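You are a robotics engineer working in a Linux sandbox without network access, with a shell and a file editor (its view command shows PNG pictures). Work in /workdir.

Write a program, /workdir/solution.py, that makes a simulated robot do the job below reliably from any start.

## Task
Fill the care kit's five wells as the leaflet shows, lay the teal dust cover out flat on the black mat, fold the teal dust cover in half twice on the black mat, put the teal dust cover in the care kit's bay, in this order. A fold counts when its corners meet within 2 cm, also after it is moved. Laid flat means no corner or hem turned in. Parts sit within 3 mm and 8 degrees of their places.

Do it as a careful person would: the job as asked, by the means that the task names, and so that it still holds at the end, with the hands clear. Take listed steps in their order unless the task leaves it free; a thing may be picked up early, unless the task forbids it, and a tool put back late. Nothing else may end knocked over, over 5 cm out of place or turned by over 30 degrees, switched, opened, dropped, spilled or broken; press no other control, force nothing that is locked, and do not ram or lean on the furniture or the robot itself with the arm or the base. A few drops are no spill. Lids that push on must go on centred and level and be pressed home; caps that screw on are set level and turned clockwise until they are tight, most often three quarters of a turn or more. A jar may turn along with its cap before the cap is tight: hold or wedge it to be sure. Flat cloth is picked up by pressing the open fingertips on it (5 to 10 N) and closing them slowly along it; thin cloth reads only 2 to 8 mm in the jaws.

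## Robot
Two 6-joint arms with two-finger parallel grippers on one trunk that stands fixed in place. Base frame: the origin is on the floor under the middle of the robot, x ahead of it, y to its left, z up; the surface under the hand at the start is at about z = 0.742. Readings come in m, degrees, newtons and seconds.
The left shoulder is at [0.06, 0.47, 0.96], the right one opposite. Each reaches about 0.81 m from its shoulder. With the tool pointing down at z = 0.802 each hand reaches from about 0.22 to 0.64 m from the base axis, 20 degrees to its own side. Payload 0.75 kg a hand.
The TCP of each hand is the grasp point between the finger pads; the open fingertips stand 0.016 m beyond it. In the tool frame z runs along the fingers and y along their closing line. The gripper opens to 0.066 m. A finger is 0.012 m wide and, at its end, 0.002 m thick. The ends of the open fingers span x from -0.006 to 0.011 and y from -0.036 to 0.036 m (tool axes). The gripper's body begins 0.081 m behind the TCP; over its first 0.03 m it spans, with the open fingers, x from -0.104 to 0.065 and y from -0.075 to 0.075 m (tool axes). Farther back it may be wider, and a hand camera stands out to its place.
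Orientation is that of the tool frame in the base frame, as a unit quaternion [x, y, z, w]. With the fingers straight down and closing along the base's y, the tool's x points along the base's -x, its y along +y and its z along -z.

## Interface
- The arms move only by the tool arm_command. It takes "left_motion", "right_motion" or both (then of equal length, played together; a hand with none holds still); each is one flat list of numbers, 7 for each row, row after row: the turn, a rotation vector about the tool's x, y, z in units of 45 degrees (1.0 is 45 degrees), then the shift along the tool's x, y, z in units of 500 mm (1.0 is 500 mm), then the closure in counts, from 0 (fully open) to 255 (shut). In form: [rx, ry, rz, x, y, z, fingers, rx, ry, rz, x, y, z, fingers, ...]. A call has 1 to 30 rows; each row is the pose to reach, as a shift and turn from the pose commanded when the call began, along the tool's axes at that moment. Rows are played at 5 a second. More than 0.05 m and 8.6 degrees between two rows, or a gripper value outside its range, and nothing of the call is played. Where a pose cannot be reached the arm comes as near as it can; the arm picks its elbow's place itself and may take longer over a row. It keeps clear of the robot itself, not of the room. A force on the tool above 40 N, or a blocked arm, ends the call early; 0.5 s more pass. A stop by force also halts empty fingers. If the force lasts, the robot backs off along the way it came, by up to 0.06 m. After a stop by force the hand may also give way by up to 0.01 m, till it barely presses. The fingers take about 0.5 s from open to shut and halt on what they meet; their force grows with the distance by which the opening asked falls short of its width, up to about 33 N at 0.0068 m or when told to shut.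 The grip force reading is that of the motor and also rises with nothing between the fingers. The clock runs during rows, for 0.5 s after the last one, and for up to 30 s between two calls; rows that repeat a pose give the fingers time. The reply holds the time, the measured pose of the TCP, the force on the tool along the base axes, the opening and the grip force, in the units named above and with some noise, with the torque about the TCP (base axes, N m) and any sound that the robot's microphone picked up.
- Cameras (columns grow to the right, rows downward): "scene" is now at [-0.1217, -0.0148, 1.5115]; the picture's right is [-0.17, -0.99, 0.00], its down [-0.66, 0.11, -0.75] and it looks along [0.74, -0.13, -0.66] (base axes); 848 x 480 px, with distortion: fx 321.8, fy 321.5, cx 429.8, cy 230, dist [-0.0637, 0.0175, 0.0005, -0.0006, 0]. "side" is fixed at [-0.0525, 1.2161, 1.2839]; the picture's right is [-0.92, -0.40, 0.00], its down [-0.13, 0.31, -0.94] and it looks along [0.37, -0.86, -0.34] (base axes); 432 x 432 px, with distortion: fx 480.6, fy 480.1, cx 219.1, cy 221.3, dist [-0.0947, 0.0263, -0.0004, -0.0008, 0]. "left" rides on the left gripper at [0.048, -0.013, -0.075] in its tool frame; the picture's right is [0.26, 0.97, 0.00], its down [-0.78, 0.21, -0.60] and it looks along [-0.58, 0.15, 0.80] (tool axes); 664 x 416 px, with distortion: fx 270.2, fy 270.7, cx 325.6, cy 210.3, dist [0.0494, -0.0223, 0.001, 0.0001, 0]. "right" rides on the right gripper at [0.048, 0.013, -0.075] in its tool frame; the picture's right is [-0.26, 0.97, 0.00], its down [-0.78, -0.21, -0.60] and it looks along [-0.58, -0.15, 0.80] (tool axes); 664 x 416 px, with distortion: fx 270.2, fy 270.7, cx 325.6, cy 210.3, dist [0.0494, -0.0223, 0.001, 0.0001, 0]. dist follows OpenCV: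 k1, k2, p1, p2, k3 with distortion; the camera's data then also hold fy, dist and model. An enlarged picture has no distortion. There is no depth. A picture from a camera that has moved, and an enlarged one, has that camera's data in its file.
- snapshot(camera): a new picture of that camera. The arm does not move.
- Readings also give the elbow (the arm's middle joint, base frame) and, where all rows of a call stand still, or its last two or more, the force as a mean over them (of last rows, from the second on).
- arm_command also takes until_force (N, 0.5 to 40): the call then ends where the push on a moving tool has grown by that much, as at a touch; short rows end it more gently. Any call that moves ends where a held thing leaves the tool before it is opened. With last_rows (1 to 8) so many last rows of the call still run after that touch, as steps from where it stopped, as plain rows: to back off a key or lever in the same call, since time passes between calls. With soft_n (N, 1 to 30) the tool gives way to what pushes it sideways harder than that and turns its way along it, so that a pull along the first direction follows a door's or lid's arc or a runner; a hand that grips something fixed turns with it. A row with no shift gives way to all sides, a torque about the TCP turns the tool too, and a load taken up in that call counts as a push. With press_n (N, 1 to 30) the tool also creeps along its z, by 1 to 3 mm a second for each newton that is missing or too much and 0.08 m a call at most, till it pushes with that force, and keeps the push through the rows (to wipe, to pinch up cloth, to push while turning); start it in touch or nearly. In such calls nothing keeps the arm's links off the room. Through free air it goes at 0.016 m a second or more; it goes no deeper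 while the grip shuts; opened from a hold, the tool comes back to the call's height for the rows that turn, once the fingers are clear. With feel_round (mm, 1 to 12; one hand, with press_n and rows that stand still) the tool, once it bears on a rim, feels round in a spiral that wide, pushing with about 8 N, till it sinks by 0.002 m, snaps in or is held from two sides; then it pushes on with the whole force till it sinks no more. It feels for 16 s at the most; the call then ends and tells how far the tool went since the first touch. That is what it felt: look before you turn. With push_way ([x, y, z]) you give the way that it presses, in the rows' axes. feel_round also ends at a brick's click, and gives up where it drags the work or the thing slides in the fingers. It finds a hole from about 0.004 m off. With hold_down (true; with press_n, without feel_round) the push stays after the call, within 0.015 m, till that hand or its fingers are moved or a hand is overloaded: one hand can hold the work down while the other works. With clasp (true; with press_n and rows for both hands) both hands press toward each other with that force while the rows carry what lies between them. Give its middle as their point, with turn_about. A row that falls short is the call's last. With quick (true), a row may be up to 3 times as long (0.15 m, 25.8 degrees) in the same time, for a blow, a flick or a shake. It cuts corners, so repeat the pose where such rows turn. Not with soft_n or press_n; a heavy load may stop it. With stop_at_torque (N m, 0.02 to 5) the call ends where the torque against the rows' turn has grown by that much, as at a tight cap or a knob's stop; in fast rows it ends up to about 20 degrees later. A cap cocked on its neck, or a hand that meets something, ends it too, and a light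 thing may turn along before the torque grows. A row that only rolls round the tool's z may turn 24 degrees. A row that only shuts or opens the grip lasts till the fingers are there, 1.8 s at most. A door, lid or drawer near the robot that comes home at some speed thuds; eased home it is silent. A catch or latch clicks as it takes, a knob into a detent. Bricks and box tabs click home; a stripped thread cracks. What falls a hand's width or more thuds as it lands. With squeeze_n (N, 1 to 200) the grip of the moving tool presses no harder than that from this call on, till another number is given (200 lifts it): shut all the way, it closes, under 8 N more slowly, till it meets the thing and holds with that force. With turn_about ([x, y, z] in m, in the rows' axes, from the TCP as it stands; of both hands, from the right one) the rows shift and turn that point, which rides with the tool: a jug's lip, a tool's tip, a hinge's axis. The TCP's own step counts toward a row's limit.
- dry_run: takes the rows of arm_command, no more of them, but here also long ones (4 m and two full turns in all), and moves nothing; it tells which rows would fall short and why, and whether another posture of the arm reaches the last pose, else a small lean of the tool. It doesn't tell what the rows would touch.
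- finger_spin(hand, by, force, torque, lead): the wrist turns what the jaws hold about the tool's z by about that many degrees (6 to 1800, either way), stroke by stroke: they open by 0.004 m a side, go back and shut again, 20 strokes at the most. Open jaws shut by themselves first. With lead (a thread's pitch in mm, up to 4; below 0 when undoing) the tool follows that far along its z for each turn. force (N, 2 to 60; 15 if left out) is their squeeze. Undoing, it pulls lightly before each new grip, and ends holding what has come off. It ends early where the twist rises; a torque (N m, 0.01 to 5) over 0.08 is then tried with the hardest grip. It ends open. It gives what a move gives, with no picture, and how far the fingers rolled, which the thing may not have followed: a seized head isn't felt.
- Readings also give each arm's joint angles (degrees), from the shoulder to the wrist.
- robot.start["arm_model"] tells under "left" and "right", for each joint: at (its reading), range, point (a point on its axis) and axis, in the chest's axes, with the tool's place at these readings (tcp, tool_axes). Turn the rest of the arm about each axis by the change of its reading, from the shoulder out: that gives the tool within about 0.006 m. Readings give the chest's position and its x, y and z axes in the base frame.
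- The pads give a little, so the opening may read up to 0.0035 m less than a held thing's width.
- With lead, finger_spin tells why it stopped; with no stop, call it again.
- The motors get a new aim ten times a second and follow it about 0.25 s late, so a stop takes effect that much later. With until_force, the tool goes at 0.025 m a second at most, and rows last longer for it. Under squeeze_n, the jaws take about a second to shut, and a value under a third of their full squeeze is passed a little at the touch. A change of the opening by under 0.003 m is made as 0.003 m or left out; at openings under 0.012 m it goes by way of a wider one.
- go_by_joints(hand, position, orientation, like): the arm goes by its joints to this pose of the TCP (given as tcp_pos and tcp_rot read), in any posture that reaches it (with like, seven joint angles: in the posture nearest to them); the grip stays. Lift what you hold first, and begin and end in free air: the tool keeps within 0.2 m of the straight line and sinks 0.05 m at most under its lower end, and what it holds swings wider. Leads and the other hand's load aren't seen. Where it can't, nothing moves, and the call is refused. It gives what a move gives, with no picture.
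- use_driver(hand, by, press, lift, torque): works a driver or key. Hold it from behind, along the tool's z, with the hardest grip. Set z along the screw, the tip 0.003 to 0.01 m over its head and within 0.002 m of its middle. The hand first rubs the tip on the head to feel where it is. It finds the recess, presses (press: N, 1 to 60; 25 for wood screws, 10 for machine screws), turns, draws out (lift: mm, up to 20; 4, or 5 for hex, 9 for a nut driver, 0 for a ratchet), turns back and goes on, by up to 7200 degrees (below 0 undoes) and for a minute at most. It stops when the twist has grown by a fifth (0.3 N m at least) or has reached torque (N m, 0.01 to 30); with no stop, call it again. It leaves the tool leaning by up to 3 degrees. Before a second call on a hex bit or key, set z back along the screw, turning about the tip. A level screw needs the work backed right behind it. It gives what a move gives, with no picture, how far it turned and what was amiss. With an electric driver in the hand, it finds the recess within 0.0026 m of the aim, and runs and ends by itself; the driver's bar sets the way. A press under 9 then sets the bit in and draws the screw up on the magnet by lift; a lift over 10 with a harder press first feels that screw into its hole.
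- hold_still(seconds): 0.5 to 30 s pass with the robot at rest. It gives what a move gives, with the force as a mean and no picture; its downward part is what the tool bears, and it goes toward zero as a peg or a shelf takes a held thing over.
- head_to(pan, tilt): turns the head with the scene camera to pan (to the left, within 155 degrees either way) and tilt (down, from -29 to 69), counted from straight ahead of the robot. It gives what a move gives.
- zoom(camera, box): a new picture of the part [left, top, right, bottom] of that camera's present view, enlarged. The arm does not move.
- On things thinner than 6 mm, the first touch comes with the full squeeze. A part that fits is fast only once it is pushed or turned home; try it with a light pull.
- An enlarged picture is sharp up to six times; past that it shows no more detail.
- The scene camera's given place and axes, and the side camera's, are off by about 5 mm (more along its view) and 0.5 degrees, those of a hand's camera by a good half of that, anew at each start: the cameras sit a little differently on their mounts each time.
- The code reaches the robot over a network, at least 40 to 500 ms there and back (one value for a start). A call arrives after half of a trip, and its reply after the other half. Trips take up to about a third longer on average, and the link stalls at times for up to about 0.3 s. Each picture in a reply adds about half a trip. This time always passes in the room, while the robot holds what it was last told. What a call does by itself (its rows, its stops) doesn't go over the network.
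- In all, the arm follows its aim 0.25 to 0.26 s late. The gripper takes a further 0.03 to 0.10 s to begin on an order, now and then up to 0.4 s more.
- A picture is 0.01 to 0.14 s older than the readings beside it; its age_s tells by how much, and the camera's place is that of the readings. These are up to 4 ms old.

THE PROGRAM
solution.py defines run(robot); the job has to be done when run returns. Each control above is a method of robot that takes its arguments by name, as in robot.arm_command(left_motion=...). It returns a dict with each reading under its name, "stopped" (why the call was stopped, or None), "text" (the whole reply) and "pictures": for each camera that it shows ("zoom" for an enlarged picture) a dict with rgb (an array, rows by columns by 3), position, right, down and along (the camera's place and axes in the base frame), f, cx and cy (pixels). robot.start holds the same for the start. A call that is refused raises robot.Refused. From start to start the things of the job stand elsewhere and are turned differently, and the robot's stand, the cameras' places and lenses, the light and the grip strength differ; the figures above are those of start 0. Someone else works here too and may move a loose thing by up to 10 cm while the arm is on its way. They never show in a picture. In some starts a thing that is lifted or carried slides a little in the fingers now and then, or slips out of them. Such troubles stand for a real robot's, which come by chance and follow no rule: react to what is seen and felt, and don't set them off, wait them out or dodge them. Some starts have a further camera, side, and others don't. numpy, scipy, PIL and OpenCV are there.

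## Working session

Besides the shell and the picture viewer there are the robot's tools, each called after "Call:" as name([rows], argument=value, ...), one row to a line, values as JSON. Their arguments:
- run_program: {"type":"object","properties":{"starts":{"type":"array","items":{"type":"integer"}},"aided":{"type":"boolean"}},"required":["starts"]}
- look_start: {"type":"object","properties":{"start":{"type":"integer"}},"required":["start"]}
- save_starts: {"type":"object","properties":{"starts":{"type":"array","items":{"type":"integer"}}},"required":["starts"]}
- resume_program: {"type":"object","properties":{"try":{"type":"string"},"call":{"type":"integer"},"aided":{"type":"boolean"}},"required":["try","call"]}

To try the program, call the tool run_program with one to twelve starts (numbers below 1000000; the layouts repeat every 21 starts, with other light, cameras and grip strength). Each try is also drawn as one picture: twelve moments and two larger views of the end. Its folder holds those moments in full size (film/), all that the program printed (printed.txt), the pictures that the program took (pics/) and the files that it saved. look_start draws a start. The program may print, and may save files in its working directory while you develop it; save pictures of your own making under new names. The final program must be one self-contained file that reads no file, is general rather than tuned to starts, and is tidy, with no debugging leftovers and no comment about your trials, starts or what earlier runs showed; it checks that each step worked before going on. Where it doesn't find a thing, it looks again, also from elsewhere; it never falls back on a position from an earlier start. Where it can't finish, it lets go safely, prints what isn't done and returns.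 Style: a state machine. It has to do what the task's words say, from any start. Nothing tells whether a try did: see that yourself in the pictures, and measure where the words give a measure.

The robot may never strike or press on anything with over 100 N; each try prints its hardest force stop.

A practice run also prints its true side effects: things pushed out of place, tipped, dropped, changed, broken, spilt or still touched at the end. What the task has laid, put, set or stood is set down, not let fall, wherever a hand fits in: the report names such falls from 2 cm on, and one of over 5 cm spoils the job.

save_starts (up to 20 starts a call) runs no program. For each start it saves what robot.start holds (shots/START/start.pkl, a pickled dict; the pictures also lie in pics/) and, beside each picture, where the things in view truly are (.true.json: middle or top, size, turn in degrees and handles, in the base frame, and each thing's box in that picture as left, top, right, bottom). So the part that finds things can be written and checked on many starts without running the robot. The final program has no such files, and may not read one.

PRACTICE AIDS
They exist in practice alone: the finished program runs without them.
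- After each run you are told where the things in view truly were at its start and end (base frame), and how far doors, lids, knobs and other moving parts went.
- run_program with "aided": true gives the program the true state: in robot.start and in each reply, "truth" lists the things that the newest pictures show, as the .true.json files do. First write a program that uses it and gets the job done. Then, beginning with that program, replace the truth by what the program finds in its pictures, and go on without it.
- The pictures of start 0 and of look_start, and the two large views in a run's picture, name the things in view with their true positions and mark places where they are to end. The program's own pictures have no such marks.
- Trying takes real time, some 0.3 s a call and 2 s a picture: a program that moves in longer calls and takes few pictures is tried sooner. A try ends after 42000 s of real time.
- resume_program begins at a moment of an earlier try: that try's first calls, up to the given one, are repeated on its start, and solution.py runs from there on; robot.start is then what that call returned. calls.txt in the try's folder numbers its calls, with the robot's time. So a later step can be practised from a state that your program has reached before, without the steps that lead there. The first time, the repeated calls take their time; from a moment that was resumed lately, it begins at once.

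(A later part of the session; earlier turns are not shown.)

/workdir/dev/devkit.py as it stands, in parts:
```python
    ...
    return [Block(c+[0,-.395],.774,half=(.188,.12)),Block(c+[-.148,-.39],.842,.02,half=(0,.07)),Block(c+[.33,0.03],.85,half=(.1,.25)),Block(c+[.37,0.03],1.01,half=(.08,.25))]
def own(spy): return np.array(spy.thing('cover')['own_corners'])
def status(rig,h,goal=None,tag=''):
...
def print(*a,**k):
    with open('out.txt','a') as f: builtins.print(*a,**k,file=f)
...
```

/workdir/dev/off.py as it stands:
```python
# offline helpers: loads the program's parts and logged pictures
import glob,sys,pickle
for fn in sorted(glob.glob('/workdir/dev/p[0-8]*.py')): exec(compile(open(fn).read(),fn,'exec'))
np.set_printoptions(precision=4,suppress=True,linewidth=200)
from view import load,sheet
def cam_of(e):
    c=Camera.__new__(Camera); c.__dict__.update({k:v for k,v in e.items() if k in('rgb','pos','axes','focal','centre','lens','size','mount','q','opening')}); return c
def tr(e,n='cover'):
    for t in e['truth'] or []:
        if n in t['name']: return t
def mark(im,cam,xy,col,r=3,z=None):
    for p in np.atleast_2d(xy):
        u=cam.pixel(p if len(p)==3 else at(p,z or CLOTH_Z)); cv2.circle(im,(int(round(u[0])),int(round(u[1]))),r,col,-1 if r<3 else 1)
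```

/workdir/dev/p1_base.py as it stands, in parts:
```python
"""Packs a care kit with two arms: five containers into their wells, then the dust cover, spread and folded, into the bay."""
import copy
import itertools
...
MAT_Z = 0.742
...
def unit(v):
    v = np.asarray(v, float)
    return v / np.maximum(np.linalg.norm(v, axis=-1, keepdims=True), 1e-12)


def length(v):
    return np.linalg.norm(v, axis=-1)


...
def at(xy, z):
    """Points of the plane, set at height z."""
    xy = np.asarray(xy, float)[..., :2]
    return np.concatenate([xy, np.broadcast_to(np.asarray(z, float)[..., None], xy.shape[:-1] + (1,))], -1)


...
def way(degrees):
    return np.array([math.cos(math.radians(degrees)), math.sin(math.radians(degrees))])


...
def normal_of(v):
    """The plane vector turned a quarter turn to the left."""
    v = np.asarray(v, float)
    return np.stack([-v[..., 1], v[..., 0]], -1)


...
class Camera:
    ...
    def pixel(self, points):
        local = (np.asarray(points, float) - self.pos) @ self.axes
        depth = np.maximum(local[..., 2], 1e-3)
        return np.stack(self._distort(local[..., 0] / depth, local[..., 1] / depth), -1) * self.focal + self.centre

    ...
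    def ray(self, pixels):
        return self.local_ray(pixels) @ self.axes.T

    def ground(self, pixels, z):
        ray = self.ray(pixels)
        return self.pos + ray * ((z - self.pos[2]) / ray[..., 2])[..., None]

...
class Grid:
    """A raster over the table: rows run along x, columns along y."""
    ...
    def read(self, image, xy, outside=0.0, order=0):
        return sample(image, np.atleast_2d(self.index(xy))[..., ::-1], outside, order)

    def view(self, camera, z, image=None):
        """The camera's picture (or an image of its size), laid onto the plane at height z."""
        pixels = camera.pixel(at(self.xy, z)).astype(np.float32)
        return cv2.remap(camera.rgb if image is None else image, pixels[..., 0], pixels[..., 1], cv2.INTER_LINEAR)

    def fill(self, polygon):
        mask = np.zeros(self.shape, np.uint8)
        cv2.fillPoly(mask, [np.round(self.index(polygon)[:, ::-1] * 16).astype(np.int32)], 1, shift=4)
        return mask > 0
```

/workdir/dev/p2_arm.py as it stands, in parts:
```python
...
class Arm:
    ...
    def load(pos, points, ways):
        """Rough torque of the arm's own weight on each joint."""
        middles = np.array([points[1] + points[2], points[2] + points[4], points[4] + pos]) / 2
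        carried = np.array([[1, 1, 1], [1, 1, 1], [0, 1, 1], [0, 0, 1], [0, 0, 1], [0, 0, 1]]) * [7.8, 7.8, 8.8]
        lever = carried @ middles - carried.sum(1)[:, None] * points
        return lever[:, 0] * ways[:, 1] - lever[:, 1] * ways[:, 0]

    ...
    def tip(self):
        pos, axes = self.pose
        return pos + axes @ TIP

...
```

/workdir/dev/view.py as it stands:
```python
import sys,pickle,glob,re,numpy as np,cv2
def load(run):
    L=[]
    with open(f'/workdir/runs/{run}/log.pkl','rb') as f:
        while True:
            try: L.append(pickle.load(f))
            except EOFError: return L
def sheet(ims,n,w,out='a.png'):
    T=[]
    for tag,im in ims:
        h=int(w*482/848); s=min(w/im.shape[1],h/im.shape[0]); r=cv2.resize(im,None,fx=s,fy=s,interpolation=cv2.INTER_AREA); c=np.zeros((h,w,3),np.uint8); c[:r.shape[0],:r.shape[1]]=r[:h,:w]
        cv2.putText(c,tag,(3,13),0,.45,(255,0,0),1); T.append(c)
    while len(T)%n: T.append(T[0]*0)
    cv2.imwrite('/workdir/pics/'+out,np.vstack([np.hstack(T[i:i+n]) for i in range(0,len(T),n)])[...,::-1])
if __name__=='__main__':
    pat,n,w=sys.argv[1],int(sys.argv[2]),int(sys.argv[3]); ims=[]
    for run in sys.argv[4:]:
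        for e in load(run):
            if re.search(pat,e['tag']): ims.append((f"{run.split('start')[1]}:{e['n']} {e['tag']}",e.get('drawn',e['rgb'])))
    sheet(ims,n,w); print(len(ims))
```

```bash
cd /workdir/dev; cat > p6_cloth.py <<'E'

# ---------------------------------------------------------------- seeing the cloth

CLOTH = np.array([0.30, 0.42])  # along x and y, once it is laid out
CLOTH_Z = MAT_Z + 0.0012

Tip = collections.namedtuple("Tip", "point inward angle clutter")


def teal(camera):
    """Mask of the cloth's colour."""
    red, green, blue = cv2.split(cv2.GaussianBlur(camera.rgb.astype(np.float32), (0, 0), 0.8))
    cyan = np.minimum(green, blue)
    return (cyan - red > 0.24 * cyan + 4) & (abs(green - blue) < 0.55 * (np.maximum(green, blue) - red))


def dark_lines(camera, mask):
    """The thin shadows that hems and folds throw on the cloth below them, from 0 to 1."""
    value = cv2.GaussianBlur(np.log(camera.rgb[..., 1:].astype(np.float32).mean(2) + 3), (0, 0), 1.0)
    xx, yy, xy = (cv2.Sobel(value, -1, dx, dy, ksize=3) / 4 for dx, dy in ((2, 0), (0, 2), (1, 1)))
    ridge = (xx + yy) / 2 + np.hypot((xx - yy) / 2, xy)
    within = cv2.erode(mask.astype(np.uint8), np.ones((5, 5), np.uint8)) > 0
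    grain = max(float(np.median(ridge[within])), 0.002) if within.any() else 1.0
    return cv2.dilate(np.clip(ridge / (3 * grain) - 1, 0, 1) * within, np.ones((3, 3), np.uint8))


class Outline:
    """The cloth's silhouette and the lines within it, laid onto the mat's plane."""

    def __init__(self, camera, contour, z):
        self.cut_off = bool(((contour < 2) | (contour > camera.size - 3)).any())
        points = camera.ground(ndimage.gaussian_filter1d(contour, 1.0, axis=0, mode="wrap"), z)[:, :2]
        if cv2.contourArea(points.astype(np.float32), True) < 0:
            points = points[::-1]
        closed = np.vstack([points, points[:1]])
        run = np.r_[0, np.cumsum(length(np.diff(closed, axis=0)))]
        marks = np.arange(0, run[-1], 0.001)
        self.points = np.c_[np.interp(marks, run, closed[:, 0]), np.interp(marks, run, closed[:, 1])]
        self.area = cv2.contourArea(points.astype(np.float32))
        self.grid = Grid(points.min(0) - 0.06, points.max(0) + 0.06, 0.001)
        self.mask = self.grid.fill(points)
        self.centre = self.grid.xy[self.mask].mean(0)
        self.depth = self.grid.cell * (ndimage.distance_transform_edt(self.mask) - ndimage.distance_transform_edt(~self.mask))
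        seen = cv2.fillPoly(np.zeros(camera.rgb.shape[:2], np.uint8), [contour.astype(np.int32)], 1)
        self.lines = self.grid.view(camera, z, dark_lines(camera, seen))
        self.tips = self.find_tips()

    def inside(self, xy):
        """How far inside the silhouette these points lie; below zero outside."""
        return self.grid.read(self.depth, xy, -0.06, 1)

    def find_tips(self):
        """The places where the silhouette comes to a point."""
        def opening_angle(reach):
            ahead, behind = (np.roll(self.points, k, 0) - self.points for k in (-reach, reach))
            angle = np.arctan2((normal_of(ahead) * behind).sum(1), (ahead * behind).sum(1)) % (2 * np.pi)
            return np.degrees(angle), unit(unit(ahead) + unit(behind))

        wide, inward = opening_angle(25)
        angle = 0.6 * wide + 0.4 * opening_angle(8)[0]
        tips = []
        for i in np.flatnonzero((angle == ndimage.minimum_filter1d(angle, 51, mode="wrap")) & (angle < 150)):
            near = self.mask & (length(self.grid.xy - self.points[i]) < 0.035)
            tips.append(Tip(self.points[i], inward[i], angle[i], float(self.lines[near].mean()) if near.any() else 1.0))
        return tips

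    def hem_between(self, start, end):
        """The likeliest hem from one point to another: the share of it that shows, and its length."""
        along, offsets = np.linspace(start, end, int(length(end - start) / 0.004)), np.arange(-0.06, 0.0601, 0.002)
        step = length(along[1] - along[0])
        places = along[:, None] + offsets[:, None] * normal_of(unit(end - start))
        shows = np.maximum(self.grid.read(self.lines, places, 0.0, 1), abs(self.inside(places)) < 0.003)
        moves = np.arange(-2, 3)
        detour = 2 * (np.hypot(1, moves * 0.002 / step) - 1)
        cost, origins = abs(offsets) * 1000, []
        for row in shows[1:]:
            options = np.array([np.roll(np.r_[cost, [1e3] * 2], move)[:-2] for move in moves]) + detour[:, None]
            origins.append(moves[options.argmin(0)])
            cost = options.min(0) + 1 - row
        path = [int(np.argmin(cost + abs(offsets) * 1000))]
        for origin in reversed(origins):
            path.append(path[-1] - origin[path[-1]])
        path = np.array(path[::-1])
        rise = np.diff(ndimage.gaussian_filter1d(offsets[path], 2, mode="nearest"))
        return float(shows[np.arange(len(path)), path].mean()), float(np.hypot(step, rise).sum())

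    def long_hems(self):
        """Pairs of tips that look like the ends of a long hem, as (doubt, left tip, right tip), best first."""
        found = []
        for one, two in itertools.combinations([tip for tip in self.tips if tip.angle < 135], 2):
            if CLOTH[1] - 0.09 < length(one.point - two.point) < CLOTH[1] + 0.025:
                share, span = self.hem_between(one.point, two.point)
                ends = sum(2 * tip.clutter + max(0.0, tip.angle - 100) / 100 for tip in (one, two))
                far_side = (one.point[0] + two.point[0]) / 2 > self.centre[0] + 0.02
                doubt = 4 * (1 - share) + 20 * max(0.0, abs(span - CLOTH[1] + 0.005) - 0.01) + ends + 0.3 * far_side
                found.append((doubt, *sorted((one, two), key=lambda tip: -tip.point[1])))
        return sorted(found, key=lambda hem: hem[0])

    def box(self):
        """Corners of the tightest rectangle: near left, far left, far right, near right."""
        corners = cv2.boxPoints(cv2.minAreaRect(self.points.astype(np.float32))).astype(float)
        return corners[[np.argmax(corners @ way(direction)) for direction in (135, 45, -45, -135)]]

    def corners(self):
        """The silhouette's outermost points toward the corners of its box."""
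        box = self.box()
        outward = unit(box - np.roll(box, 1, 0)) + unit(box - np.roll(box, -1, 0))
        return self.points[np.argmax(self.points @ outward.T, 0)]

    def tip_at(self, point):
        near = self.grid.xy[self.mask & (length(self.grid.xy - point) < 0.035)]
        return Tip(point, unit(near.mean(0) - point), 360 * len(near) * self.grid.cell ** 2 / (math.pi * 0.035 ** 2), 0.0)

    def bite(self, spot, jaw_way, widest):
        """Middle and opening of jaws that close through the spot: astride the cloth, or else across its nearer edge."""
        steps, direction = np.arange(-0.06, 0.0601, 0.001), way(jaw_way)
        lines = spot + steps[:, None, None] * direction + np.array([[-0.006], [0.0], [0.006]]) * normal_of(direction)
        free = (self.inside(lines) < 0).all(1)
        low, high = max(steps[free & (steps < 0)], default=-0.06), min(steps[free & (steps > 0)], default=0.06)
        if high - low < 0.052:
            return spot + direction * (low + high) / 2, min(high - low + 0.018, 0.064)
        edge, sign = (low, 1) if -low < high else (high, -1)
        return spot + direction * (edge + sign * (widest / 2 - 0.007)), widest


def find_cloth(camera, z=CLOTH_Z):
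    mask = cv2.morphologyEx(teal(camera).astype(np.uint8), cv2.MORPH_OPEN, np.ones((2, 2), np.uint8))
    mask = cv2.morphologyEx(mask, cv2.MORPH_CLOSE, np.ones((3, 3), np.uint8))
    contours = [c[:, 0].astype(float) for c in cv2.findContours(mask, cv2.RETR_EXTERNAL, cv2.CHAIN_APPROX_NONE)[0]
                if len(c) > 20]
    contours = [c for c in contours if (camera.ray(c)[:, 2] < -0.2).all() and camera.ground(c, z)[:, 0].min() < 0.8]
    if not contours:
        return None
    outline = Outline(camera, max(contours, key=lambda c: cv2.contourArea(c.astype(np.float32))), z)
    return outline if outline.area > 0.003 else None
E
sed -i 's/^import copy$/import collections\nimport copy/' p1_base.py
cat > t.py <<'E'
from off import *
import time
def draw(e,o,cam):
    im=e['rgb'].copy()
    for t in o.tips:
        mark(im,cam,t.point,(255,0,0),5); u=cam.pixel(at(t.point,CLOTH_Z)).astype(int); cv2.putText(im,'%d %.2f'%(t.angle,t.clutter),(u[0]+5,u[1]+15),0,.55,(255,255,0),2)
    for k,(d,a,b) in enumerate(o.long_hems()[:2]):
        u,v=[tuple(cam.pixel(at(p.point,CLOTH_Z)).astype(int).tolist()) for p in(a,b)]; cv2.line(im,u,v,(255,0,255) if k==0 else (255,150,0),1); cv2.putText(im,'%.2f'%d,((u[0]+v[0])//2,(u[1]+v[1])//2),0,.7,(255,0,255) if k==0 else (255,150,0),2)
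    t=tr(e)
    if t: mark(im,cam,np.array(t['own_corners']),(255,255,255),2)
    return im
if __name__=='__main__':
    ims=[]
    for run in ['006_start%d'%i for i in (6,9,0,12,1,2,3,5)]+['010_start6']:
        for e in load(run):
            if e['tag'] in('folded','flat') or (e['tag']=='first' and run[-1] in '960' and run[2]=='6'):
                cam=cam_of(e); t0=time.time(); o=find_cloth(cam); ims.append((run,draw(e,o,cam))); print(run,time.time()-t0,[(round(d,2),o.hem_between(a.point,b.point)) for d,a,b in o.long_hems()])
    sheet(ims,3,660)
E
cp t.py drawc.py; python3 t.py
```

```text
006_start6 0.13199090957641602 []
006_start6 0.28623270988464355 [(np.float64(0.96), (0.9872108048792521, 0.43710236000080666)), (np.float64(1.42), (0.9135031468384993, 0.43065008190620535)), (np.float64(2.01), (0.7965311491662705, 0.4518220561224769))]
006_start9 0.11162972450256348 []
006_start9 0.26128053665161133 [(np.float64(0.31), (1.0, 0.40965596117999675)), (np.float64(1.91), (1.0, 0.4277087898847691)), (np.float64(3.26), (0.628803349574428, 0.46203308156711226))]
006_start0 0.07602953910827637 []
006_start0 0.27400970458984375 [(np.float64(1.1), (0.9334883233181729, 0.4139880234752842)), (np.float64(1.35), (1.0, 0.39213376138747896)), (np.float64(1.55), (1.0, 0.4403453082695562)), (np.float64(1.64), (1.0, 0.3523399046691488)), (np.float64(1.69), (0.7406411369132894, 0.42441116513554283)), (np.float64(1.81), (0.8680867119033787, 0.45398684081799134)), (np.float64(2.5), (0.8296314506394046, 0.4563629644423462)), (np.float64(2.9), (0.7361871686498032, 0.4593074729750105))]
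006_start12 0.15100669860839844 [(np.float64(1.44), (0.8989738025182741, 0.44934934814872507))]
006_start1 0.16850996017456055 []
006_start2 0.10565710067749023 []
006_start3 0.13450312614440918 []
006_start5 0.11546969413757324 []
010_start6 0.20737624168395996 [(np.float64(0.88), (1.0, 0.4202105855019404)), (np.float64(1.15), (0.9894736842105263, 0.3959794962949286))]
```

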